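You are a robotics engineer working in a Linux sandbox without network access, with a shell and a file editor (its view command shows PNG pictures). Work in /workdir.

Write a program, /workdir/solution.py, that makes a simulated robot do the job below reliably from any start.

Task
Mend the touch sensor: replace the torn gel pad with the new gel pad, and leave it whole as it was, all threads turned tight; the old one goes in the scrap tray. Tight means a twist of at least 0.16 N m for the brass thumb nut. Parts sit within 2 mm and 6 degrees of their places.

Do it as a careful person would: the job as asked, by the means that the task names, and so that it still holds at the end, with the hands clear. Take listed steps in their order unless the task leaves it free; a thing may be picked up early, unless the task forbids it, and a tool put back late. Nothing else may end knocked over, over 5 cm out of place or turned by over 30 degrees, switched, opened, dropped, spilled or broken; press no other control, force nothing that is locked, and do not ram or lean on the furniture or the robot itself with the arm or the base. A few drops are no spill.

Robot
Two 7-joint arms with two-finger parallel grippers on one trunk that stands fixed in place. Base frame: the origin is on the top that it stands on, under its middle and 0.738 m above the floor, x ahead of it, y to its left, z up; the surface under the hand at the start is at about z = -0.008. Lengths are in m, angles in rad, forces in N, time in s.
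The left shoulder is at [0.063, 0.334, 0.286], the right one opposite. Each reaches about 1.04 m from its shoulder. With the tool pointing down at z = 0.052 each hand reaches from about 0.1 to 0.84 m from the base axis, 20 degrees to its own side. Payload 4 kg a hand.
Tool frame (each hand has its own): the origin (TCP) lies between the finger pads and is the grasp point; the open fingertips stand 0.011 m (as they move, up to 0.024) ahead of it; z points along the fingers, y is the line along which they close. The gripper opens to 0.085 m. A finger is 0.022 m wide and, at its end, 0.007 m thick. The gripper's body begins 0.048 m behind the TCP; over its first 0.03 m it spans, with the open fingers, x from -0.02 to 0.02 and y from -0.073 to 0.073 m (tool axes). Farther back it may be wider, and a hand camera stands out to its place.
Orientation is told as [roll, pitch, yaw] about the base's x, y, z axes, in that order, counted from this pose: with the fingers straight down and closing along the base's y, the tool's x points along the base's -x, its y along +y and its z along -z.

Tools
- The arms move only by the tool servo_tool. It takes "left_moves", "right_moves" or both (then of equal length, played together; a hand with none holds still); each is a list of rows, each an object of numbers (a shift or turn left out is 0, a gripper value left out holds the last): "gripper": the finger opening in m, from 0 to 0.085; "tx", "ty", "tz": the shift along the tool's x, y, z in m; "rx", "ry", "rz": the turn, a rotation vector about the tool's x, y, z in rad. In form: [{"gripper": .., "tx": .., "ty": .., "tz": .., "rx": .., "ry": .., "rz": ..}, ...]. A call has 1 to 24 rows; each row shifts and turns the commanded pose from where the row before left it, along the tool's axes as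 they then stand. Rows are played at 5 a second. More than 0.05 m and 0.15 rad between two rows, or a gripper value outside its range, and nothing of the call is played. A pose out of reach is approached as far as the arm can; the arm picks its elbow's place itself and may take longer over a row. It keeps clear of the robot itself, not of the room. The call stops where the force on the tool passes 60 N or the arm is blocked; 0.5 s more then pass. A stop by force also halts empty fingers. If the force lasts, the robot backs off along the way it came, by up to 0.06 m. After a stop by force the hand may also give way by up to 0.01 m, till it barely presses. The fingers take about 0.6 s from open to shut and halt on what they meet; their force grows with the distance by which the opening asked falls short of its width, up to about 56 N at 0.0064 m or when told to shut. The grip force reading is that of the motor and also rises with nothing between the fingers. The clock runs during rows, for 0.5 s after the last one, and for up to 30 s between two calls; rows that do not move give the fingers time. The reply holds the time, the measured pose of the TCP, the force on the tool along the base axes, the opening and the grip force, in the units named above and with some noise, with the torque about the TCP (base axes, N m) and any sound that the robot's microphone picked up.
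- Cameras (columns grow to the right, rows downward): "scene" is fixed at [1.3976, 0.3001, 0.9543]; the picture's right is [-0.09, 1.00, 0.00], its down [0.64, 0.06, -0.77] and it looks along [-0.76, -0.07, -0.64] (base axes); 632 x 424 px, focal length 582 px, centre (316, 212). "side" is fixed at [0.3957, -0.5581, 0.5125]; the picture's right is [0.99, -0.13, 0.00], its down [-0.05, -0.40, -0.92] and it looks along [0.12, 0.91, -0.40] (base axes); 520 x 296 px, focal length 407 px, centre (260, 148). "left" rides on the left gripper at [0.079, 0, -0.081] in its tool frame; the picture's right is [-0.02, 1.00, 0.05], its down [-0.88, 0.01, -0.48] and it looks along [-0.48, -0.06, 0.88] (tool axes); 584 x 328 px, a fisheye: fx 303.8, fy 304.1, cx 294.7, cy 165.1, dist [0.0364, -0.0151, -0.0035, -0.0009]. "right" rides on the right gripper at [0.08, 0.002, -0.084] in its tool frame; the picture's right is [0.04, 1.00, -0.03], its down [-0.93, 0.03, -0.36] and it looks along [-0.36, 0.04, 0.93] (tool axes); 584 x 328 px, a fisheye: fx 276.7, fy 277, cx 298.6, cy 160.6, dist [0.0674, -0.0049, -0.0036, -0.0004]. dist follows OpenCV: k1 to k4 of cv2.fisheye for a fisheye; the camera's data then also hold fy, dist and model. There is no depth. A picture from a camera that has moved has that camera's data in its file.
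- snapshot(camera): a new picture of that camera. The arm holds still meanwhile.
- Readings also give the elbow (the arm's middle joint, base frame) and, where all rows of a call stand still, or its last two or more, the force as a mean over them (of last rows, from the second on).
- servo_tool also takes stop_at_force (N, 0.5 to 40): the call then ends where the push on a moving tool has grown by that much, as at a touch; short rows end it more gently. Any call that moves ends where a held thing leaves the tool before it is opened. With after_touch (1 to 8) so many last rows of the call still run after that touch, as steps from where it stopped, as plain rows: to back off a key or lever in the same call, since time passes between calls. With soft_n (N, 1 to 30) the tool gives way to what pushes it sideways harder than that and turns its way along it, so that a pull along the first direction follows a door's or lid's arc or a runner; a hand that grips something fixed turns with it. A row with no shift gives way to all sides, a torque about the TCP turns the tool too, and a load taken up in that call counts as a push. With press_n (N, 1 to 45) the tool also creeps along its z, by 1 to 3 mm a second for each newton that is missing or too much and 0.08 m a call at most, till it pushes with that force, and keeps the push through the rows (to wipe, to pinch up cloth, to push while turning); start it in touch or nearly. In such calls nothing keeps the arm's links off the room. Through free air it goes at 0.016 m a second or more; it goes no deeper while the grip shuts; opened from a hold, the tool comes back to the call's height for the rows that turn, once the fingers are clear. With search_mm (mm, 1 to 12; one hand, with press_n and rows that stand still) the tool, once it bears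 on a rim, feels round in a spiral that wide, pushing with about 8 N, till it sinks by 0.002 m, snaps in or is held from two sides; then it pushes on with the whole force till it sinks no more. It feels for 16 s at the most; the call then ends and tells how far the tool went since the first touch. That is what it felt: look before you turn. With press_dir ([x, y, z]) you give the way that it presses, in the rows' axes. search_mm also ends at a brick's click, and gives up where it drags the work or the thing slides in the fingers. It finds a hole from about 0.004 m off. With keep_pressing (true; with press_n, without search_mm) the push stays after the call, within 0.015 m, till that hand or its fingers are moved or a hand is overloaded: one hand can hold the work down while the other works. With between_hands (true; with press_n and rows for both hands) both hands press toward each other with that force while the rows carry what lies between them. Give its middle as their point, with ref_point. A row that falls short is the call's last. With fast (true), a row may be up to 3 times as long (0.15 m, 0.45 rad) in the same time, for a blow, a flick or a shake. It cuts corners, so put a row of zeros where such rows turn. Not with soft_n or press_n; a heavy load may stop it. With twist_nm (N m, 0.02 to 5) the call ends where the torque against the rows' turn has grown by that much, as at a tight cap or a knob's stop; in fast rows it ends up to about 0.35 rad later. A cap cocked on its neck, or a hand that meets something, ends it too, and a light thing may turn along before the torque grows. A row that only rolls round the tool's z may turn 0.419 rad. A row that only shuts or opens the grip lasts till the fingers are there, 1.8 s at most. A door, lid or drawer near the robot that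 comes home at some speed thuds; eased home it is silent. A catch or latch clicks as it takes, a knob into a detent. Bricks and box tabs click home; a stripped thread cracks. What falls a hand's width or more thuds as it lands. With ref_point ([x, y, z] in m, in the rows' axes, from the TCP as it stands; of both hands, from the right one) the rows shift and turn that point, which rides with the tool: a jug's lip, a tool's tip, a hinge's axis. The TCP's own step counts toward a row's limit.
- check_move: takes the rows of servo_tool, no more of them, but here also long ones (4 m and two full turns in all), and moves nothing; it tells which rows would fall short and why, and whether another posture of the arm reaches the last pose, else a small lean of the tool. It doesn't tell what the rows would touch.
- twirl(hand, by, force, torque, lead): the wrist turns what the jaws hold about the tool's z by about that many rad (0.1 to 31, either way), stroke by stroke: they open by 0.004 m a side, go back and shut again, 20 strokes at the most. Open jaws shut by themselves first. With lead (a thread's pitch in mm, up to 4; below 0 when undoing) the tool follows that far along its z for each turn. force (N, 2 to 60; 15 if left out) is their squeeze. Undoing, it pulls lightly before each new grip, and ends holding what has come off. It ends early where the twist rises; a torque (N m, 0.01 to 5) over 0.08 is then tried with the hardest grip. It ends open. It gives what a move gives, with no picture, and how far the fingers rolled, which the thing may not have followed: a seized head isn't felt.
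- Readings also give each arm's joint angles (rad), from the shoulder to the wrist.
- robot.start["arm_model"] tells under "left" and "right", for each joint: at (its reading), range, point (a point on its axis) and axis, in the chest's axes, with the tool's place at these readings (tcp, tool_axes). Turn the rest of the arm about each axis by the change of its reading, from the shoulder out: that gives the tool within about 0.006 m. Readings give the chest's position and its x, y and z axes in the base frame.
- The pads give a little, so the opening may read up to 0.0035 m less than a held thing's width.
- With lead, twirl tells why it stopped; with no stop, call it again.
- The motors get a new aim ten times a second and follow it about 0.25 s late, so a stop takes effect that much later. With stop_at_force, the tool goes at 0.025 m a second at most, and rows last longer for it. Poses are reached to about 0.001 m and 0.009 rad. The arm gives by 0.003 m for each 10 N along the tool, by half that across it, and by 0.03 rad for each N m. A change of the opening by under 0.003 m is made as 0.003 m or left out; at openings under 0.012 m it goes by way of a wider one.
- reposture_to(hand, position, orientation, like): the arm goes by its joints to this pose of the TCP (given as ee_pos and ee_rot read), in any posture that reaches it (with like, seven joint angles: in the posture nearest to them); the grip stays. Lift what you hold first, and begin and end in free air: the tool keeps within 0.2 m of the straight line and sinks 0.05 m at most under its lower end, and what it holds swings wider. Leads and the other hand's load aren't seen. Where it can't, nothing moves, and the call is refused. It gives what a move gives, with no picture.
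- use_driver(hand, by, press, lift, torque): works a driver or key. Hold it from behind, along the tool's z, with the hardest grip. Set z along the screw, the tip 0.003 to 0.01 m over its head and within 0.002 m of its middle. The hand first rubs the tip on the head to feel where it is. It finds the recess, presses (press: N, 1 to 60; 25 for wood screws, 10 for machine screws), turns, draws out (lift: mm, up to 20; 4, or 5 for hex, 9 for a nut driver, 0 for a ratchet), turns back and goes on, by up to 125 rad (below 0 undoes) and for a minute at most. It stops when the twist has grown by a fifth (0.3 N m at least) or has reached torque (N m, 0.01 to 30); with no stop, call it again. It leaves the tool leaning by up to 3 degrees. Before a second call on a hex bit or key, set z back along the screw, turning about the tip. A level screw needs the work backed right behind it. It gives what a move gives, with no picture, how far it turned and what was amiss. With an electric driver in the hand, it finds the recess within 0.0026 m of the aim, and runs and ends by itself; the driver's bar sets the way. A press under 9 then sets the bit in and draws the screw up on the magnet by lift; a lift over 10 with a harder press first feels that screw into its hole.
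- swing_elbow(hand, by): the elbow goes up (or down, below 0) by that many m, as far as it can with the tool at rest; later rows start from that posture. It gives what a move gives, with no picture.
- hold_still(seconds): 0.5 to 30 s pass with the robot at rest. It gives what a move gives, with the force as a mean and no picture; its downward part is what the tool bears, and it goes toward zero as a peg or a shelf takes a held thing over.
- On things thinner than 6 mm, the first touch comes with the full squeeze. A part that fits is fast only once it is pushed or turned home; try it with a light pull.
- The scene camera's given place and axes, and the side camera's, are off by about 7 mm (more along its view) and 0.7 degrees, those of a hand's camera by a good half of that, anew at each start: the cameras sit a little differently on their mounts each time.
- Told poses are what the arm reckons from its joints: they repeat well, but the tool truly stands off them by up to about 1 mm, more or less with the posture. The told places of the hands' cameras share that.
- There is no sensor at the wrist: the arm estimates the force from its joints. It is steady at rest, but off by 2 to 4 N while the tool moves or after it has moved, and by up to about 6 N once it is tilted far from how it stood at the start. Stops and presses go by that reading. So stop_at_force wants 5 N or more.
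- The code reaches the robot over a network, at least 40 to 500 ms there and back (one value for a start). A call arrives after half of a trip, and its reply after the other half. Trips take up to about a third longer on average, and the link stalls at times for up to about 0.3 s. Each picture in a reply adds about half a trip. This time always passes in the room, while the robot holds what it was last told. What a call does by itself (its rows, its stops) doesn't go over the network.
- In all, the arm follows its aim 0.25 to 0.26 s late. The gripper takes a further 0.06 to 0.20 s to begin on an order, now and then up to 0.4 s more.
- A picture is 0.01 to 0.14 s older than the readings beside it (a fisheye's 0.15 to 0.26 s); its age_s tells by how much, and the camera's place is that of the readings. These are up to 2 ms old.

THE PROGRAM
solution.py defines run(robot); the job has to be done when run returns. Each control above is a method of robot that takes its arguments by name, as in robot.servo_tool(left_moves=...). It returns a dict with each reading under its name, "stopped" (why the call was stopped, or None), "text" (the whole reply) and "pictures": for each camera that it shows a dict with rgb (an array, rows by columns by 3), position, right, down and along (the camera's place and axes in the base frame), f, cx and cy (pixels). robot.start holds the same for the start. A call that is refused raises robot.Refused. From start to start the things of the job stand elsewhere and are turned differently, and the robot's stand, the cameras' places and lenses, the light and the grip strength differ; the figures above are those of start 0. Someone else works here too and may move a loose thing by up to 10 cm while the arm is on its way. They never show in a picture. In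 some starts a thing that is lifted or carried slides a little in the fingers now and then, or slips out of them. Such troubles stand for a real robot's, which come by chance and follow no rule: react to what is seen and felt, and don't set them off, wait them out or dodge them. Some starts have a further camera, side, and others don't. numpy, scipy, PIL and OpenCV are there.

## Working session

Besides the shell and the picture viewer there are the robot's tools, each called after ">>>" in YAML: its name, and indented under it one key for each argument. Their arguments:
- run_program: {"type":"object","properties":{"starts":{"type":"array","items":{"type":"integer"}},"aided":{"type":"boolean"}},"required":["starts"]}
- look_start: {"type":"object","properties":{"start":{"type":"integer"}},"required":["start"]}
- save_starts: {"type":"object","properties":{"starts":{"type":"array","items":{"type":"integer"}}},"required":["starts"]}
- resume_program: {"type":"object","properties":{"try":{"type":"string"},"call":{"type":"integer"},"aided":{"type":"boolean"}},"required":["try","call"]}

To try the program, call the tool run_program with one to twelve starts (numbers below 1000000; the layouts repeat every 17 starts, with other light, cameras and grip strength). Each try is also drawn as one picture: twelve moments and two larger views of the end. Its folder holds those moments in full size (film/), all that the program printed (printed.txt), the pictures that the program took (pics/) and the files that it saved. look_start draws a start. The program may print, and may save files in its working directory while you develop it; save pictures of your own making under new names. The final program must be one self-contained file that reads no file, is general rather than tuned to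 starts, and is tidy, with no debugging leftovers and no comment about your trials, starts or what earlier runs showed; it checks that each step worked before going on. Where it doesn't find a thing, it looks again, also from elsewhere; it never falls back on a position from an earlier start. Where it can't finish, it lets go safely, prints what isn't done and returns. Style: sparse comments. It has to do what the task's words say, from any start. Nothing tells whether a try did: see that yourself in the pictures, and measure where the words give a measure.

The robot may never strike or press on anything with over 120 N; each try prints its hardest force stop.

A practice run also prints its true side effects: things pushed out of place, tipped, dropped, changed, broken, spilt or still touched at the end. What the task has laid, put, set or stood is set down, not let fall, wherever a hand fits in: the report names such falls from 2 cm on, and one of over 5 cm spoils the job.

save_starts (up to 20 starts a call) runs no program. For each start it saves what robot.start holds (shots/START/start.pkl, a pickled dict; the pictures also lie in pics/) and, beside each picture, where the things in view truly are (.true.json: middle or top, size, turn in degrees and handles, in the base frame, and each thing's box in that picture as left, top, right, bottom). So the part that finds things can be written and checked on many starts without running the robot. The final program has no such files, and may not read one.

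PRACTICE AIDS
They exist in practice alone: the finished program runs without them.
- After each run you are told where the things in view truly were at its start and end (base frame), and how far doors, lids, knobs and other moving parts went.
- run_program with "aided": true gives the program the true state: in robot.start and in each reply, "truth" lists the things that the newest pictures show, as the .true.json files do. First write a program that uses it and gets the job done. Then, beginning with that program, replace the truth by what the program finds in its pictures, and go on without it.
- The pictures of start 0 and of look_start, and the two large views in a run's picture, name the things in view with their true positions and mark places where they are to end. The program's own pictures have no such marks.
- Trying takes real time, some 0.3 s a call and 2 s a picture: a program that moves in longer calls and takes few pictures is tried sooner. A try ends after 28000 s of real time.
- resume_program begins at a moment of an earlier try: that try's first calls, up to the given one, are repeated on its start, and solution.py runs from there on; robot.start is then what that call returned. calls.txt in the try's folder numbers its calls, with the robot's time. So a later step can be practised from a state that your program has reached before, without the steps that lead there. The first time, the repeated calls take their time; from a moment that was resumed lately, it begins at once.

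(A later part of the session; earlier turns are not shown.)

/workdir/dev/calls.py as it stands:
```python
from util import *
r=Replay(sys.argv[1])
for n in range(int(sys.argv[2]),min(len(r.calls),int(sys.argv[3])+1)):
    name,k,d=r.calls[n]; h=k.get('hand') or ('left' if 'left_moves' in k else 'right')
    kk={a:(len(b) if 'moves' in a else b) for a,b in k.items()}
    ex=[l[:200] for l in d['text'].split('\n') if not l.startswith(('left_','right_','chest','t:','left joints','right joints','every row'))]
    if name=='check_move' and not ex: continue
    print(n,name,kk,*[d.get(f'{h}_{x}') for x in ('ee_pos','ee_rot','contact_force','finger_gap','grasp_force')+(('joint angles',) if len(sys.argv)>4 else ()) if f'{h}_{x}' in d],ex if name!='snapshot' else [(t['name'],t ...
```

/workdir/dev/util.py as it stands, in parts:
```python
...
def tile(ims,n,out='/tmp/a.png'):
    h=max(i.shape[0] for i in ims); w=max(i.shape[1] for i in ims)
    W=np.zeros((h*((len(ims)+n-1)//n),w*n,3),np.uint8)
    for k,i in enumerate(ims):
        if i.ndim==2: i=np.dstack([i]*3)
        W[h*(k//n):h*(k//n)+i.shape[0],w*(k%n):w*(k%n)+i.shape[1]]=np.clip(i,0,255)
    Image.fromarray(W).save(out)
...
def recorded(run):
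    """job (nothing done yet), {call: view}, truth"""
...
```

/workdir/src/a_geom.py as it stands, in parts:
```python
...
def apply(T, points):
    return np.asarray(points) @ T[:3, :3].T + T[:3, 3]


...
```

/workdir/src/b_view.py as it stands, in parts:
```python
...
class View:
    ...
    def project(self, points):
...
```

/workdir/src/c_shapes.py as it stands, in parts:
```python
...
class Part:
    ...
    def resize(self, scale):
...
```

>>> run_program:
  starts: [1,2,3,9,11,15]
  aided: true

```text
start 1: the program ran to its end; ended at 946 s after 399 calls; force stops 0; side effects: none; picture: runs/010_start1/film.png
truly, at the start (base frame, m): new gel pad middle [0.652, 0.484, 0.007], turned 101.0 degrees; dust hood middle [0.554, 0.3, 0.078], turned 48.0 degrees; scrap tray top [0.421, 0.086, -0.002], turned 47.0 degrees; leaflet middle [0.385, 0.497, 0.132], turned 57.0 degrees; scrap tray middle [0.421, 0.086, 0.008], turned 47.0 degrees
truly, at the end (base frame, m): new gel pad middle [0.599, 0.449, 0.007], turned 48.0 degrees; clamp plate middle [0.644, 0.21, -0.001], turned 48.0 degrees; brass thumb nut middle [0.644, 0.405, 0.002], turned -115.0 degrees; brass thumb nut middle [0.539, 0.15, 0.002], turned -46.0 degrees; dust hood middle [0.27, 0.015, 0.029], turned -42.0 degrees; torn gel pad middle [0.42, 0.088, 0.011], turned -43.0 degrees; scrap tray top [0.421, 0.086, -0.002], turned 47.0 degrees; leaflet middle [0.385, 0.497, 0.132], turned 57.0 degrees; scrap tray middle [0.421, 0.086, 0.008], turned 47.0 degrees
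new gel pad: it did not go on
new gel pad: it did not go on
new gel pad: it did not go on
new gel pad: it slid in the fingers
new gel pad: it did not go on
Stopped: the new gel pad could not be brought to its place.
Not done: fit the new gel pad, fit the light ring, fit the clamp plate, fit the second thumb nut, fit the first thumb nut, fit the dust hood.
wall 925

start 2: the program ran to its end; ended at 1042 s after 400 calls; force stops 0; side effects: none; picture: runs/010_start2/film.png
truly, at the start (base frame, m): new gel pad middle [0.054, 0.07, 0.01], turned -155.0 degrees; dust hood middle [0.162, -0.005, 0.079], turned 130.0 degrees; scrap tray top [0.271, -0.175, 0.001], turned 157.0 degrees; scrap tray middle [0.271, -0.175, 0.011], turned 157.0 degrees
truly, at the end (base frame, m): new gel pad middle [0.117, -0.186, 0.01], turned 85.0 degrees; light ring middle [0.237, -0.306, 0.002], turned 130.0 degrees; clamp plate middle [0.447, -0.14, 0.002], turned 130.0 degrees; brass thumb nut middle [0.117, -0.126, 0.005], turned -97.0 degrees; brass thumb nut middle [0.357, -0.096, 0.005], turned -18.0 degrees; dust hood middle [0.238, 0.058, 0.032], turned 130.0 degrees; torn gel pad middle [0.269, -0.174, 0.014], turned 127.0 degrees; scrap tray top [0.271, -0.175, 0.001], turned 157.0 degrees; scrap tray middle [0.271, -0.175, 0.011], turned 157.0 degrees; leaflet middle [-0.126, -0.12, 0.128], turned 126.0 degrees
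new gel pad: it did not go on
new gel pad: it did not go on
new gel pad: it did not go on
new gel pad: it did not go on
Stopped: the new gel pad could not be brought to its place.
Not done: fit the new gel pad, fit the light ring, fit the clamp plate, fit the second thumb nut, fit the first thumb nut, fit the dust hood.
wall 1052

start 3: the program ran to its end; ended at 966 s after 498 calls; force stops 0; side effects: none; picture: runs/010_start3/film.png
truly, at the start (base frame, m): new gel pad middle [0.745, 0.341, 0.003], turned 66.0 degrees; dust hood middle [0.59, 0.299, 0.068], turned 41.0 degrees; scrap tray top [0.405, 0.148, -0.004], turned 48.0 degrees; leaflet middle [0.419, 0.45, 0.131], turned 41.0 degrees; scrap tray middle [0.405, 0.148, 0.007], turned 48.0 degrees
truly, at the end (base frame, m): new gel pad middle [0.745, 0.341, 0.003], turned 66.0 degrees; light ring middle [0.514, 0.073, -0.004], turned 41.0 degrees; clamp plate middle [0.198, -0.03, -0.004], turned -49.0 degrees; brass thumb nut middle [0.56, 0.163, -0.001], turned 63.0 degrees; brass thumb nut middle [0.62, 0.194, -0.001], turned 12.0 degrees; dust hood middle [0.305, 0.013, 0.024], turned -49.0 degrees; torn gel pad middle [0.68, 0.404, 0.003], turned -4.0 degrees; scrap tray top [0.405, 0.148, -0.004], turned 48.0 degrees; leaflet middle [0.419, 0.45, 0.131], turned 41.0 degrees; scrap tray middle [0.405, 0.148, 0.007], turned 48.0 degrees
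torn gel pad: the tray is not under it
torn gel pad: the tray is not under it
torn gel pad: the tray is not under it
torn gel pad: the tray is not under it
torn gel pad: the tray is not under it
torn gel pad: the tray is not under it
torn gel pad: the tray is not under it
torn gel pad: the tray is not under it
torn gel pad: the tray is not under it
Stopped: the torn gel pad could not be brought to its place.
Not done: scrap the torn gel pad, fit the new gel pad, fit the light ring, fit the clamp plate, fit the second thumb nut, fit the first thumb nut, fit the dust hood.
wall 998

start 9: the program ran to its end; ended at 1171 s after 436 calls; force stops 0; side effects: ts clamp was dropped, not set down; picture: runs/010_start9/film.png
truly, at the start (base frame, m): new gel pad middle [0.776, 0.507, 0.002], turned -173.0 degrees; dust hood middle [0.651, 0.345, 0.067], turned 41.0 degrees; scrap tray top [0.501, 0.148, -0.006], turned 18.0 degrees; leaflet middle [0.432, 0.485, 0.126], turned 30.0 degrees; scrap tray middle [0.501, 0.148, 0.004], turned 18.0 degrees
truly, at the end (base frame, m): new gel pad middle [0.651, 0.345, 0.052], turned -139.0 degrees; light ring middle [0.336, 0.015, -0.005], turned -49.0 degrees; clamp plate middle [0.396, 0.08, 0.005], turned -45.0 degrees; brass thumb nut middle [0.62, 0.209, -0.002], turned -88.0 degrees; brass thumb nut middle [0.384, 0.091, -0.002], turned 171.0 degrees; dust hood middle [0.472, 0.285, 0.023], turned -4.0 degrees; torn gel pad middle [0.5, 0.148, 0.006], turned -12.0 degrees; scrap tray top [0.501, 0.148, -0.006], turned 18.0 degrees; leaflet middle [0.432, 0.485, 0.126], turned 30.0 degrees; scrap tray middle [0.501, 0.148, 0.004], turned 18.0 degrees
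dust hood: the arm fell short
dust hood: the arm fell short
clamp plate: stopped in row 10 (left hand): the held thing left the tool; the commanded pose is now the measured one
new gel pad: the arm fell short
new gel pad: it did not go on
new gel pad: the arm fell short
new gel pad: it did not go on
new gel pad: the arm fell short
new gel pad: it did not go on
new gel pad: the arm fell short
new gel pad: it did not go on
new gel pad: the arm fell short
new gel pad: it did not go on
Stopped: the new gel pad could not be brought to its place.
Not done: fit the new gel pad, fit the light ring, fit the clamp plate, fit the second thumb nut, fit the first thumb nut, fit the dust hood.
wall 1141

start 11: the program ran to its end; ended at 1039 s after 391 calls; force stops 0; side effects: none; picture: runs/010_start11/film.png
truly, at the start (base frame, m): new gel pad middle [0.274, -0.577, 0.01], turned 60.0 degrees; dust hood middle [0.336, -0.449, 0.076], turned -46.0 degrees; scrap tray top [0.196, -0.259, 0.002], turned -70.0 degrees; leaflet middle [0.546, -0.274, 0.124], turned -56.0 degrees; scrap tray middle [0.196, -0.259, 0.012], turned -70.0 degrees
truly, at the end (base frame, m): new gel pad middle [0.342, -0.449, 0.064], turned 134.0 degrees; light ring middle [0.532, -0.568, 0.003], turned -46.0 degrees; clamp plate middle [0.471, -0.629, 0.002], turned -47.0 degrees; brass thumb nut middle [0.442, -0.524, 0.006], turned 151.0 degrees; brass thumb nut middle [0.396, -0.569, 0.006], turned 87.0 degrees; dust hood middle [0.231, -0.059, 0.031], turned 44.0 degrees; torn gel pad middle [0.196, -0.259, 0.014], turned 21.0 degrees; scrap tray top [0.196, -0.259, 0.002], turned -70.0 degrees; leaflet middle [0.546, -0.274, 0.124], turned -56.0 degrees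; scrap tray middle [0.196, -0.259, 0.012], turned -70.0 degrees
new gel pad: the fingers missed it
new gel pad: it did not go on
new gel pad: it did not go on
new gel pad: it did not go on
new gel pad: it did not go on
new gel pad: the arm fell short
Stopped: the new gel pad could not be brought to its place.
Not done: fit the new gel pad, fit the light ring, fit the clamp plate, fit the second thumb nut, fit the first thumb nut, fit the dust hood.
wall 1011

start 15: the program ran to its end; ended at 822 s after 250 calls; force stops 0; side effects: none; picture: runs/010_start15/film.png
truly, at the start (base frame, m): new gel pad middle [0.107, 0.212, 0.004], turned -75.0 degrees; dust hood middle [0.144, 0.065, 0.077], turned 96.0 degrees; scrap tray top [0.216, -0.158, -0.005], turned 95.0 degrees; scrap tray middle [0.216, -0.158, 0.006], turned 95.0 degrees
truly, at the end (base frame, m): new gel pad middle [0.107, 0.212, 0.004], turned -75.0 degrees; light ring middle [0.144, 0.065, 0.055], turned 97.0 degrees; clamp plate middle [0.229, 0.102, 0.0], turned 106.0 degrees; brass thumb nut middle [0.024, 0.155, -0.001], turned -54.0 degrees; brass thumb nut middle [0.265, 0.021, -0.001], turned 7.0 degrees; dust hood middle [0.291, 0.147, 0.027], turned 104.0 degrees; torn gel pad middle [0.144, 0.065, 0.06], turned 97.0 degrees; scrap tray top [0.216, -0.158, -0.005], turned 95.0 degrees; scrap tray middle [0.216, -0.158, 0.006], turned 95.0 degrees
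clamp plate: stopped in row 7 (right hand): the held thing left the tool; the commanded pose is now the measured one
clamp plate: stopped in row 9 (right hand): the held thing left the tool; the commanded pose is now the measured one
clamp plate: stopped in row 5 (right hand): the held thing left the tool; the commanded pose is now the measured one
Stopped: the clamp plate was not found.
Not done: take off the clamp plate, take off the light ring, scrap the torn gel pad, fit the new gel pad, fit the light ring, fit the clamp plate, fit the second thumb nut, fit the first thumb nut, fit the dust hood.
wall 808
```

```bash
cd /workdir/runs; sed -n '3,105p' 010_start1/log.txt | cut -c1-210 | sed 's/  */ /g'
```

```text
[ 18 37.5] sensor [ 0.554 0.308 -0.0039] 48.1033 1.0259 [0. 0. 0.] [0. 0. 0.] [1. 1.]
[ 18 37.5] sensor [ 0.5543 0.3001 -0.002 ] 48.0712 1.0209 [ 0.0049 -0.0015 0.0006] [-0.0007 0.0065 0.0019] [0.97 1. 0.99 0.86 0.99 1. ]
[ 18 37.5] tray [0.4201 0.0857 0.002 ] 47.1358 [0.1581 0.1189]
[ 34 60.1] sensor [ 0.5541 0.3001 -0.0062] 48.0554 1.0225 [ 0.0054 -0.001 0.0035] [0.0008 0.0046 0.0016] [0.97 1. 0.99 0.87 0.99 0.99 0.99 0.98 0.99 0.99 1. 0.88 1. 0.97]
[ 39 70.8] table -0.0062 -0.0062
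[ 47 80.7] touch at 1018.4000 [ 0.2888 -1.0274]
[ 48 82.7] touch at 1018.4000 [ 0.3888 -0.9274]
[ 48 82.7] table -0.0061 -0.0062
[ 48 82.7] sensor [ 0.5541 0.3001 -0.0061] 48.0562 1.0224 [ 0.0054 -0.001 0.0034] [0.0009 0.0046 0.0016] [0.97 1. 0.99 0.87 0.99 0.99 0.99 0.98 0.99 0.99 1. 0.88 1. 0.96]
[ 48 82.7] sightings [((0.68), ([ 0.6528, 0.4836, -0.0061])), ((0.68), ([ 0.6528, 0.4838, -0.0061])), ((0.68), ([ 0.6528, 0.4838, -0.0061])), ((0.64), ([ 0.5604, 0.616 , -0.0061]))]
[ 52 87.9] confirm new gel pad [ 0.6532 0.4828 -0.0009] [101.6764 8.4919] [0.9]
[ 56 93.3] confirm new gel pad [ 0.6525 0.4841 -0.0042] [100.9273 3.946 ] [0.95 0.89]
[ 56 93.3] tray [ 0.4199 0.0855 -0.0021] 47.1430 [0.1583 0.1192]
[ 65 108.6] === bring dust hood put_aside
[ 70 119.5] locate dust hood [0.99 0.96 0.82] True [0.5542 0.3003 0.0429] [ 0.1917 0.096 -0.0791] [0.197 0.1074 0.0129]
[ 75 126.8] grip 0.0164 44.5000 0.0164 [-0.0472 0. -0.494 ] twist 0.9000 0.0000
[ 76 129.9] HEARD : pop
[ 80 141.2] touch at 0.7000 [ 0.3893 -0.264 ]
[ 85 145.9] locate dust hood [0.88 0.87 0.84] True [ 0.2695 0.015 -0.0061] [-0.2954 -0.0591 0. ] [ 0. 0. -0.0876]
[ 98 163.2] sensor [ 0.5542 0.3002 -0.0061] 48.0773 1.0225 [ 0.0051 -0.0009 0.0036] [0.0012 0.0053 0.0016] [0.97 1. 0.99 0.86 0.99 0.99 0.99 0.99 0.99 0.99 1. 0.89 1. 0.94 0.96 0.99 0.88 0.68 0.98 0.66
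[ 98 163.2] sensor [ 0.5542 0.3002 -0.0061] 48.1066 1.0225 [ 0.0051 -0.0009 0.0036] [0.0012 0.0053 0.0016] [1. 0.8 0.73 0.7 0.82 0.86 0.97 0.79 0.89]
[ 98 163.2] === bring first thumb nut put_aside
[102 169.4] locate first thumb nut [0.97 0.94 0.91] True [0.5269 0.2698 0.0702] [0. 0. 0.5982] [ 0. 0. -0.]
[107 249.7] twirl {'by': -31.0, 'lead': -1.0, 'force': 30} [0.5271 0.2701 0.1019] 0.0344 : -16.23
[109 315.9] twirl {'by': -31.0, 'lead': -1.0, 'force': 30} [0.5262 0.2694 0.1072] 0.0224 it has come off its thread and is still held : -12.56
[110 317.2] grip 0.0224 47.2000 0.0225 [ 0.8579 0.3547 -11.0137] twist -2.1700 0.0000
[117 336.0] touch at 2.3000 [ 0.4684 -0.0351]
[118 337.6] touch at 2.3000 [-0.0316 -0.0351]
[123 342.3] locate first thumb nut [1. 0.97 0.94] True [ 0.6432 0.4052 -0.0061] [0.8518 0.0002 0. ] [0. 0. 0.0023]
[123 342.3] === bring second thumb nut put_aside
[126 345.2] locate second thumb nut [1. 0.97 0.94] True [0.5816 0.3307 0.0702] [ 0. -0. 0.6335] [ 0. 0. -0.]
[131 426.0] twirl {'by': -31.0, 'lead': -1.0, 'force': 30} [0.5816 0.3307 0.1024] 0.0344 : -16.23
[133 493.0] twirl {'by': -31.0, 'lead': -1.0, 'force': 30} [0.5814 0.3305 0.107 ] 0.0224 it has come off its thread and is still held : -12.56
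[134 494.3] grip 0.0224 46.6000 0.0225 [ 0.2454 0.1305 -10.7137] twist -2.3000 0.0000
[140 511.9] touch at 1.7000 [-0.0316 -0.4351]
[141 513.4] touch at 1.7000 [ 0.6684 -0.8351]
[146 519.3] locate second thumb nut [0.98 0.95 0.92] True [ 0.539 0.15 -0.0061] [1.0353 0.0344 0. ] [0. 0. 0.0036]
[146 519.3] === bring clamp plate put_aside
[150 523.9] locate clamp plate [0.98 0.95 0.92] True [0.5544 0.3004 0.0621] [0.2649 0.0023 0.7196] [ 0.4336 -0.3228 -0.0558]
[155 530.9] grip 0.0532 46.7000 0.0532 [-0.2692 -0.2273 0.6437] twist 0.9000 0.0000
[159 541.1] touch at 4.4000 [0.5765 0.2968]
[160 542.7] touch at 4.4000 [ 0.4765 -0.1032]
[165 547.2] locate clamp plate [0.99 0.96 0.93] True [ 0.6441 0.21 -0.0061] [-0.28 0.3714 0. ] [ 0. 0. -0.0464]
[165 547.2] === bring light ring put_aside
[168 550.0] locate light ring [0.94 0.9 0.87] True [0.5545 0.3012 0.0535] [0.8644 0.4541 1.3338] [-0.7494 -0.6351 0.0003]
[173 556.9] grip 0.0532 45.6000 0.0532 [ 0.0209 -0.3532 -0.7593] twist 0.9000 0.0000
[179 573.4] touch at 0.9000 [ 0.0673 -0.5143]
[184 578.1] locate light ring [0.97 0.93 0.9 ] True [ 0.1793 -0.0753 -0.0061] [-0.0891 0.1148 0. ] [ 0. 0. -0.0445]
[184 578.1] === bring torn gel pad put_in_tray
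[189 587.6] locate torn gel pad [0.99 0.96 0.92] True [0.5555 0.3014 0.0517] [ 1.6538 -0.1609 3.1159] [ 0.3517 -1.707 -0.0245]
[194 594.3] grip 0.0348 44.7000 0.0348 [-0.2833 0.4724 0.0178] twist 0.9200 0.0300
[199 602.9] tray [ 0.4206 0.0861 -0.0021] 47.1154 [0.1569 0.1196]
[202 606.2] tray shown 304 1.0000
[203 611.2] touch at 3.8000 [0.6474 0.4883]
[204 612.6] touch at 3.7000 [0.6474 0.2883]
[209 617.0] locate torn gel pad [1. 0.97 0.94] True [ 0.4199 0.088 -0.0021] [-2.2673 0.1857 0. ] [0. 0. 0.1055]
[209 617.0] === bring new gel pad put_on_seat
[215 626.8] locate new gel pad [0.98 0.95 0.92] True [ 0.6526 0.4834 -0.0061] [-0.1792 -0.133 0. ] [0. 0. 0.0954]
[220 633.2] grip 0.0348 46.7000 0.0348 [ 0.4566 0.7801 -0.4798] twist 1.5200 0.0000
[221 633.2] in hand [0.93 0.89 0.85] 0.8600 [ 0.5361 0.345 -0.7399] [-1.2689 -1.1363 0.6368]
[226 640.4] in hand [0.94 0.93 0.89] 1.2100 [-0.7081 0.2703 -0.9776] [-0.3592 3.4457 0.383 ]
[228 648.8] touch at -0.5000 [ 0.3679 -0.0643]
[233 653.3] locate new gel pad [0.98 0.86 0.91] True [0.5557 0.3008 0.0513] [ 1.1507 -0.3714 2.642 ] [-0.8368 -1.1596 0.2299]
[238 659.9] grip 0.0348 47.0000 0.0348 [-0.195 -0.6057 0.5469] twist 0.9100 0.0200
[239 659.9] in hand [1. 0.96 0.92] 2.4700 [-0.7038 0.0209 1.7331] [1.0254 1.5554 0.253 ]
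[243 665.2] in hand [0.94 0.9 0.86] 0.7200 [-0.1112 0.3597 -0.9313] [-1.3543 1.9526 0.5368]
[245 672.9] touch at 5.2000 [-0.3685 -0.059 ]
[246 674.4] touch at 5.3000 [-0.2685 -0.159 ]
[247 684.5] press 12 {'search_mm': 3} [0.5533 0.3001 0.0794] stopped in row 8 (left hand): it sank and bears again, or is held from two sides; the commanded pose is now the measured one d in row 8 (left han
[247 684.5] !! new gel pad: it did not go on
[251 694.9] touch at 3.0000 [0.2489 0.4545]
[252 696.5] touch at 3.2000 [0.9489 0.3545]
[257 701.0] locate new gel pad [0.99 0.96 0.93] True [ 0.5981 0.4502 -0.0061] [-1.7287 1.2455 0. ] [ 0. 0. -0.2869]
[262 707.5] grip 0.0348 46.5000 0.0348 [-0.1431 -0.3434 0.5202] twist 0.6100 0.0000
[263 707.5] in hand [0.99 0.95 0.91] 2.3700 [-1.2593 -0.2527 -0.383 ] [ 0.7178 1.3817 -0.1555]
[267 712.1] in hand [0.96 0.9 0.86] 0.8300 [ 0.5752 0.6141 -1.0332] [-0.6439 0.3474 0.5315]
[269 720.3] touch at -0.1000 [0.0386 0.1604]
[274 725.0] locate new gel pad [0.88 0.92 0.89] True [0.5546 0.3006 0.0515] [ 0.3173 -0.1987 2.9115] [-0.6247 1.5976 -0.106 ]
[279 731.5] grip 0.0348 46.4000 0.0348 [ 0.0731 -0.0995 -0.3781] twist 0.8800 -0.0300
[280 731.5] in hand [1. 0.96 0.92] 1.3300 [-0.4241 -0.1729 1.8561] [ 0.9386 -1.323 -0.1977]
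[284 736.6] in hand [0.97 0.94 0.89] 0.8700 [-0.9979 0.0615 1.0617] [ 0.663 1.2747 -0.1196]
[286 744.0] touch at 6.5000 [-0.5343 -0.4438]
[287 745.6] touch at 6.5000 [-0.2343 -0.4438]
[288 759.2] press 12 {'search_mm': 3} [0.5537 0.301 0.0808] stopped in row 8 (left hand): it sank and bears again, or is held from two sides; the commanded pose is now the measured one d in row 8 (left han
[288 759.2] !! new gel pad: it did not go on
[292 769.6] touch at 3.9000 [0.1831 0.0697]
[293 771.0] touch at 3.9000 [0.1831 0.1697]
[298 775.5] locate new gel pad [0.92 0.88 0.85] True [ 0.5985 0.4494 -0.0061] [-1.1418 0.0471 0. ] [0. 0. 0.5508]
[303 782.1] grip 0.0348 46.7000 0.0348 [-0.4415 -0.0364 -0.4798] twist 0.6300 0.0000
[304 782.1] in hand [0.97 0.94 0.9 ] 1.7500 [-0.5427 0.374 -1.1838] [-0.765 1.6891 0.4415]
[308 786.6] in hand [0.97 0.94 0.88] 1.0900 [-0.2841 -0.7259 0.5639] [ 1.0626 -0.0278 -0.535 ]
[310 795.0] touch at -0.2000 [ 0.2231 -0.2339]
[315 799.5] locate new gel pad [1. 0.97 0.94] True [0.5553 0.3008 0.0508] [ 1.0859 -0.1472 2.2038] [ 0.0643 -0.9474 -0.3469]
[320 805.8] grip 0.0348 47.4000 0.0348 [-0.369 -0.4103 -0.0793] twist 0.9000 0.0200
[321 805.8] in hand [1. 0.96 0.92] 0.7600 [-0.8432 0.1235 1.0006] [-0.0468 0.9864 0.379 ]
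[325 811.1] in hand [0.97 0.93 0.89] 0.6700 [-0.32 0.4324 -0.3083] [-1.5634 1.6539 0.7009]
[327 818.8] touch at 5.3000 [ 0.4225 -0.5346]
[328 820.4] touch at 5.3000 [ 0.4225 -0.4346]
[329 831.5] press 12 {'search_mm': 3} [0.5539 0.3004 0.0793] stopped in row 8 (left hand): it sank and bears again, or is held from two sides; the commanded pose is now the measured one d in row 8 (left han
[329 831.5] !! new gel pad: it did not go on
[333 841.8] touch at 2.6000 [0.5398 0.2789]
[334 843.3] touch at 2.5000 [ 0.0398 -0.4211]
[339 848.0] locate new gel pad [0.98 0.95 0.92] True [ 0.5979 0.4491 -0.0061] [-1.427 0.486 0. ] [0. 0. 0.0771]
```

```bash
cd /workdir/dev; python3 calls.py 010_start1 36 39 | cut -c1-250; cat > t5.py <<'E'
from util import *
ims=[]
job,V,T=recorded('010_start1')
for n,p in ((189,(0.5542,0.3002,0.06)),(233,(0.5542,0.3002,0.06)),(215,(0.6526,0.4834,0.006)),(52,(0.6526,0.4834,0.006)),(56,(0.6526,0.4834,0.006)),(221,(0.6526,0.4834,0.006)),(226,None),(202,None)):
    v=V[n]; c=v.project(np.array(p) if p else apply(v.tool,(0,0,0.015))).astype(int); y=min(c[1]-75,328-150)
    ims.append(cv2.resize(v.rgb[y:y+150,c[0]-75:c[0]+75],None,fx=3,fy=3,interpolation=cv2.INTER_CUBIC))
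tile(ims,4)
E
python3 t5.py; cd ../runs; grep -h "tray shown" 010_start3/log.txt | head -3; for s in 9 11; do grep -E "miss|fingers missed" 010_start$s/log.txt | cut -c1-150| head -4; done; grep -A22 "bring clamp" 010_start9/log.txt | cut -c1-200 | sed 's/  */ /g' | head -16;  grep -A34 "bring clamp" 010_start15/log.txt | cut -c1-200 | sed 's/  */ /g'
```

```text
36 servo_tool {'left_moves': 6} [0.5393, 0.1499, 0.1491] [0.003, -0.001, 2.412] [-0.7, 1.0, 1.0] 0.0 34.7 []
37 servo_tool {'left_moves': 6} [0.5395, 0.1495, 0.0536] [0.003, 0.003, 2.41] [-3.2, 0.3, 0.6] 0.0 34.6 []
38 servo_tool {'left_moves': 5, 'stop_at_force': 10} [0.5399, 0.1495, 0.0283] [0.003, 0.003, 2.41] [-2.0, -0.4, 2.0] 0.0 34.3 []
39 servo_tool {'left_moves': 14, 'stop_at_force': 7} [0.5401, 0.1497, 0.0183] [0.003, 0.001, 2.41] [-3.2, 0.6, 8.0] 0.0 34.9 []
[196  599.9]    tray shown 288 0.6875
[202  605.7]    tray shown 288 0.6944
[208  611.5]    tray shown 288 0.6736
[ 65  109.1]    miss [ 0.0001 -0.0001  0.0307] [-0.001   0.0015 -0.0012] rce: 0.1 | right_joint angles: [0.93, -0.108, 0.024, 1.007, 0.012, 1.044, -0.
[ 66  112.1]    miss [-0.0004 -0.0003 -0.0304] [ 0.     0.    -0.002] asp_force: 0.1 | right_joint angles: [0.93, -0.108, 0.024, 1.007, 0.012, 1.044, 
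[170  715.3]    miss [-0.0018 -0.0177  0.0005] [ 0.005  -0.0002 -0.075 ] bow: [0.0371, -0.3691, 0.7039] | left joints allow a turn about the tool's z 
[245  819.0]    miss [ 0.0006  0.0003 -0.0051] [-0.0013 -0.001  -0.0033] force: 0.0 | right_joint angles: [0.92, -0.108, 0.016, 1.007, 0.009, 1.044, -
[204  665.1] !! new gel pad: the fingers missed it
[383 1024.4]    miss [ 0.0035 -0.0025  0.0026] [ 0.0001  0.0061 -0.0069] ight_grasp_force: 86.1 | right_joint angles: [-0.094, 0.344, 0.361, 2.264, -0
[157 694.8] === bring clamp plate put_aside
[161 700.9] locate clamp plate [0.99 0.96 0.93] True [0.6515 0.3452 0.0543] [0.6946 0.0503 1.6689] [ 0.6026 -0.6596 -0.0818]
[166 707.1] grip 0.0492 59.5000 0.0488 [-0.083 0.2567 0.307 ] twist 0.6900 0.0100
[170 715.3] miss [-0.0018 -0.0177 0.0005] [ 0.005 -0.0002 -0.075 ] bow: [0.0371, -0.3691, 0.7039] | left joints allow a turn about the tool's z of: [4.189, -4.189] | chest position: [0.0001, 0.0
[170 715.3] !! clamp plate: stopped in row 10 (left hand): the held thing left the tool; the commanded pose is now the measured one
[175 720.9] sightings [((0.76), ([ 0.399 , 0.0799, -0.0094])), ((0.29), ([ 0.39 , 0.0737, -0.0094]))]
[179 725.4] confirm clamp plate [0.3964 0.0795 0.002 ] [134.7761 13.1899] [1.]
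[183 730.7] confirm clamp plate [0.3963 0.0798 0.0016] [134.7197 12.7355] [1. 0.99]
[183 730.7] === bring light ring put_aside
[187 735.4] locate light ring [0.88 0.85 0.82] True [0.6511 0.3448 0.045 ] [0.118 0.0129 0.9073] [-0.6548 -0.7311 0.0784]
[192 741.8] grip 0.0488 57.8000 0.0488 [-0.2736 -0.3627 -0.2083] twist 0.6900 0.0000
[198 755.9] touch at 0.5000 [ 0.3103 -0.5825]
[203 760.1] locate light ring [0.95 0.92 0.89] True [ 0.3364 0.0143 -0.0094] [-0.0324 0.152 0. ] [0. 0. 0.1166]
[203 760.1] === bring torn gel pad put_in_tray
[208 768.3] locate torn gel pad [1. 0.97 0.94] True [0.6518 0.3453 0.0433] [ 0.9073 -0.0373 2.4246] [-1.0441 -0.4351 0.2024]
[213 774.3] grip 0.0320 59.6000 0.0319 [-0.4403 -0.4911 -0.0435] twist 0.6800 0.0100
[144 667.3] === bring clamp plate put_aside
[147 671.2] locate clamp plate [0.98 0.95 0.92] True [0.1439 0.0653 0.0614] [0.3897 0.1819 1.3124] [ 0.2075 -0.5841 -0.0409]
[152 678.7] grip 0.0545 39.2000 0.0545 [0.9217 0.2803 0.7867] twist 0.3200 0.0000
[153 680.6] miss [0.0001 0.0001 0.0137] [-0.0025 -0. 0.0019] : [0.1039, -0.1281, 0.6523] | right joints allow a turn about the tool's z of: [3.84, -3.84] | chest position: [-0.0001, 0.0001, 0
[153 680.6] !! clamp plate: stopped in row 7 (right hand): the held thing left the tool; the commanded pose is now the measured one
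[158 687.5] sightings [((0.88), ([0.1441, 0.0646, 0.0601])), ((0.88), ([0.1441, 0.0646, 0.0601])), ((0.85), ([0.1441, 0.0647, 0.0601])), ((0.43), ([0.1597, 0.0202, 0.0601]))]
[162 692.9] confirm clamp plate [0.1446 0.0651 0.0602] [96.6344 1.3036] [0.97]
[166 699.1] confirm clamp plate [0.1444 0.0649 0.0606] [96.8336 1.1236] [0.98 0.98]
[171 707.4] grip 0.0548 39.2000 0.0545 [ 0.1045 0.3904 -0.8133] twist 0.3200 0.0000
[172 709.7] miss [-0.0002 0.0002 0.0091] [-0.0027 0.0002 0.0021] w: [0.113, -0.134, 0.6541] | right joints allow a turn about the tool's z of: [4.014, -3.84] | chest position: [-0.0001, 0.0001
[172 709.7] !! clamp plate: stopped in row 9 (right hand): the held thing left the tool; the commanded pose is now the measured one
[177 716.4] sightings [((0.87), ([0.144 , 0.064 , 0.0601])), ((0.87), ([0.144 , 0.0641, 0.0601])), ((0.87), ([0.144 , 0.0641, 0.0601])), ((0.4), ([0.1598, 0.0201, 0.0601]))]
[181 721.7] confirm clamp plate [0.1442 0.0649 0.0604] [95.8498 1.4305] [0.97]
[185 727.9] confirm clamp plate [0.1442 0.0649 0.0609] [95.8291 0.9821] [0.98 1. ]
[190 735.6] grip 0.0545 39.3000 0.0545 [-0.0167 -0.3275 0.2867] twist 0.3200 0.0000
[193 741.2] miss [-0.1068 -0.0573 0.0001] [ 0.003 -0.006 0.0043] ow: [0.149, -0.0767, 0.61] | right joints allow a turn about the tool's z of: [3.84, -3.491] | chest position: [-0.0001, 0.0001
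[193 741.2] !! clamp plate: stopped in row 5 (right hand): the held thing left the tool; the commanded pose is now the measured one
[198 747.9] sightings [((0.21), ([ 0.053 , 0.3096, -0.0091]))]
[203 756.3] sightings [((0.31), ([ 0.0207, 0.0051, -0.0091])), ((0.29), ([ 0.0163, 0.0106, -0.0091])), ((0.28), ([ 0.0126, 0.0148, -0.0091])), ((0.24), ([ 0.0084, 0.0165, -0.0091]))]
[209 767.4] sightings []
[213 773.8] sightings [((0.48), ([0.1522, 0.1172, 0.0601])), ((0.32), ([0.1567, 0.1075, 0.0601]))]
[218 780.4] sightings [((0.34), ([-0.0833, 0.3586, -0.0091])), ((0.31), ([-0.0895, 0.3589, -0.0091])), ((0.24), ([ 0.0143, 0.3525, -0.0091])), ((0.22), ([ 0.0452, 0.3503, -0.0091]))]
[219 780.4] check right hand would fall short: row 5, 6, 7, 8 (row 5: the arm would meet the other arm; short by 0.01 m and 0.017 rad; no clear posture reaches the last [0.0823 0.3194 0.2826]
[220 780.4] check right hand would fall short: row 5, 6, 7, 8, 9 (row 5: the arm would meet the other arm; short by 0.018 m and 0.017 rad; no clear posture reaches the [0.0349 0.3171 0.2826]
[221 780.4] check right hand would fall short: row 6, 7 (row 6: the arm would meet the other arm; short by 0.031 m and 0.14 rad; no clear posture reaches the last pose [0.1228 0.3442 0.2826]
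[222 780.4] check right hand would fall short: row 6, 7, 8 (row 6: the arm would meet the other arm; short by 0.021 m and 0.035 rad; another posture of the arm reaches [0.0829 0.2501 0.2508]
[223 780.4] check right hand would fall short: row 5, 6, 7, 8, 9, 10 (row 5: the arm would meet the other arm; short by 0.015 m and 0.017 rad; another posture of the ar [0.0022 0.256 0.2508]
[227 787.6] sightings [((0.23), ([ 0.079 , 0.3347, -0.0091])), ((0.23), ([ 0.0789, 0.3341, -0.0091])), ((0.23), ([ 0.0738, 0.3208, -0.0091])), ((0.22), ([ 0.0774, 0.3323, -0.0091]))]
[231 793.4] sightings [((0.52), ([0.1803, 0.1 , 0.0601])), ((0.5), ([0.1774, 0.111 , 0.0601])), ((0.45), ([0.1762, 0.1159, 0.0601])), ((0.31), ([ 0.0665, 0.3111, -0.0091]))]
[235 799.2] confirm clamp plate [0.1831 0.102 0.0656] [110.171 22.99 ] [0.29]
[238 801.8] confirm clamp plate [0.1801 0.113 0.0726] [97.4972 28.2392] [0.32]
[244 811.1] sightings []
[248 817.8] sightings [((0.32), ([-0.0125, 0.3855, -0.0091])), ((0.31), ([ 0.0003, 0.3677, -0.0091])), ((0.27), ([ 0.0756, 0.3446, -0.0091]))]
[248 817.8] !! Stopped: the clamp plate was not found.
[248 817.8] !! Not done: take off the clamp plate, take off the light ring, scrap the torn gel pad, fit the new gel pad, fit the light ring, fit the clamp plate, fit the second thumb nut, fit the fir
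```

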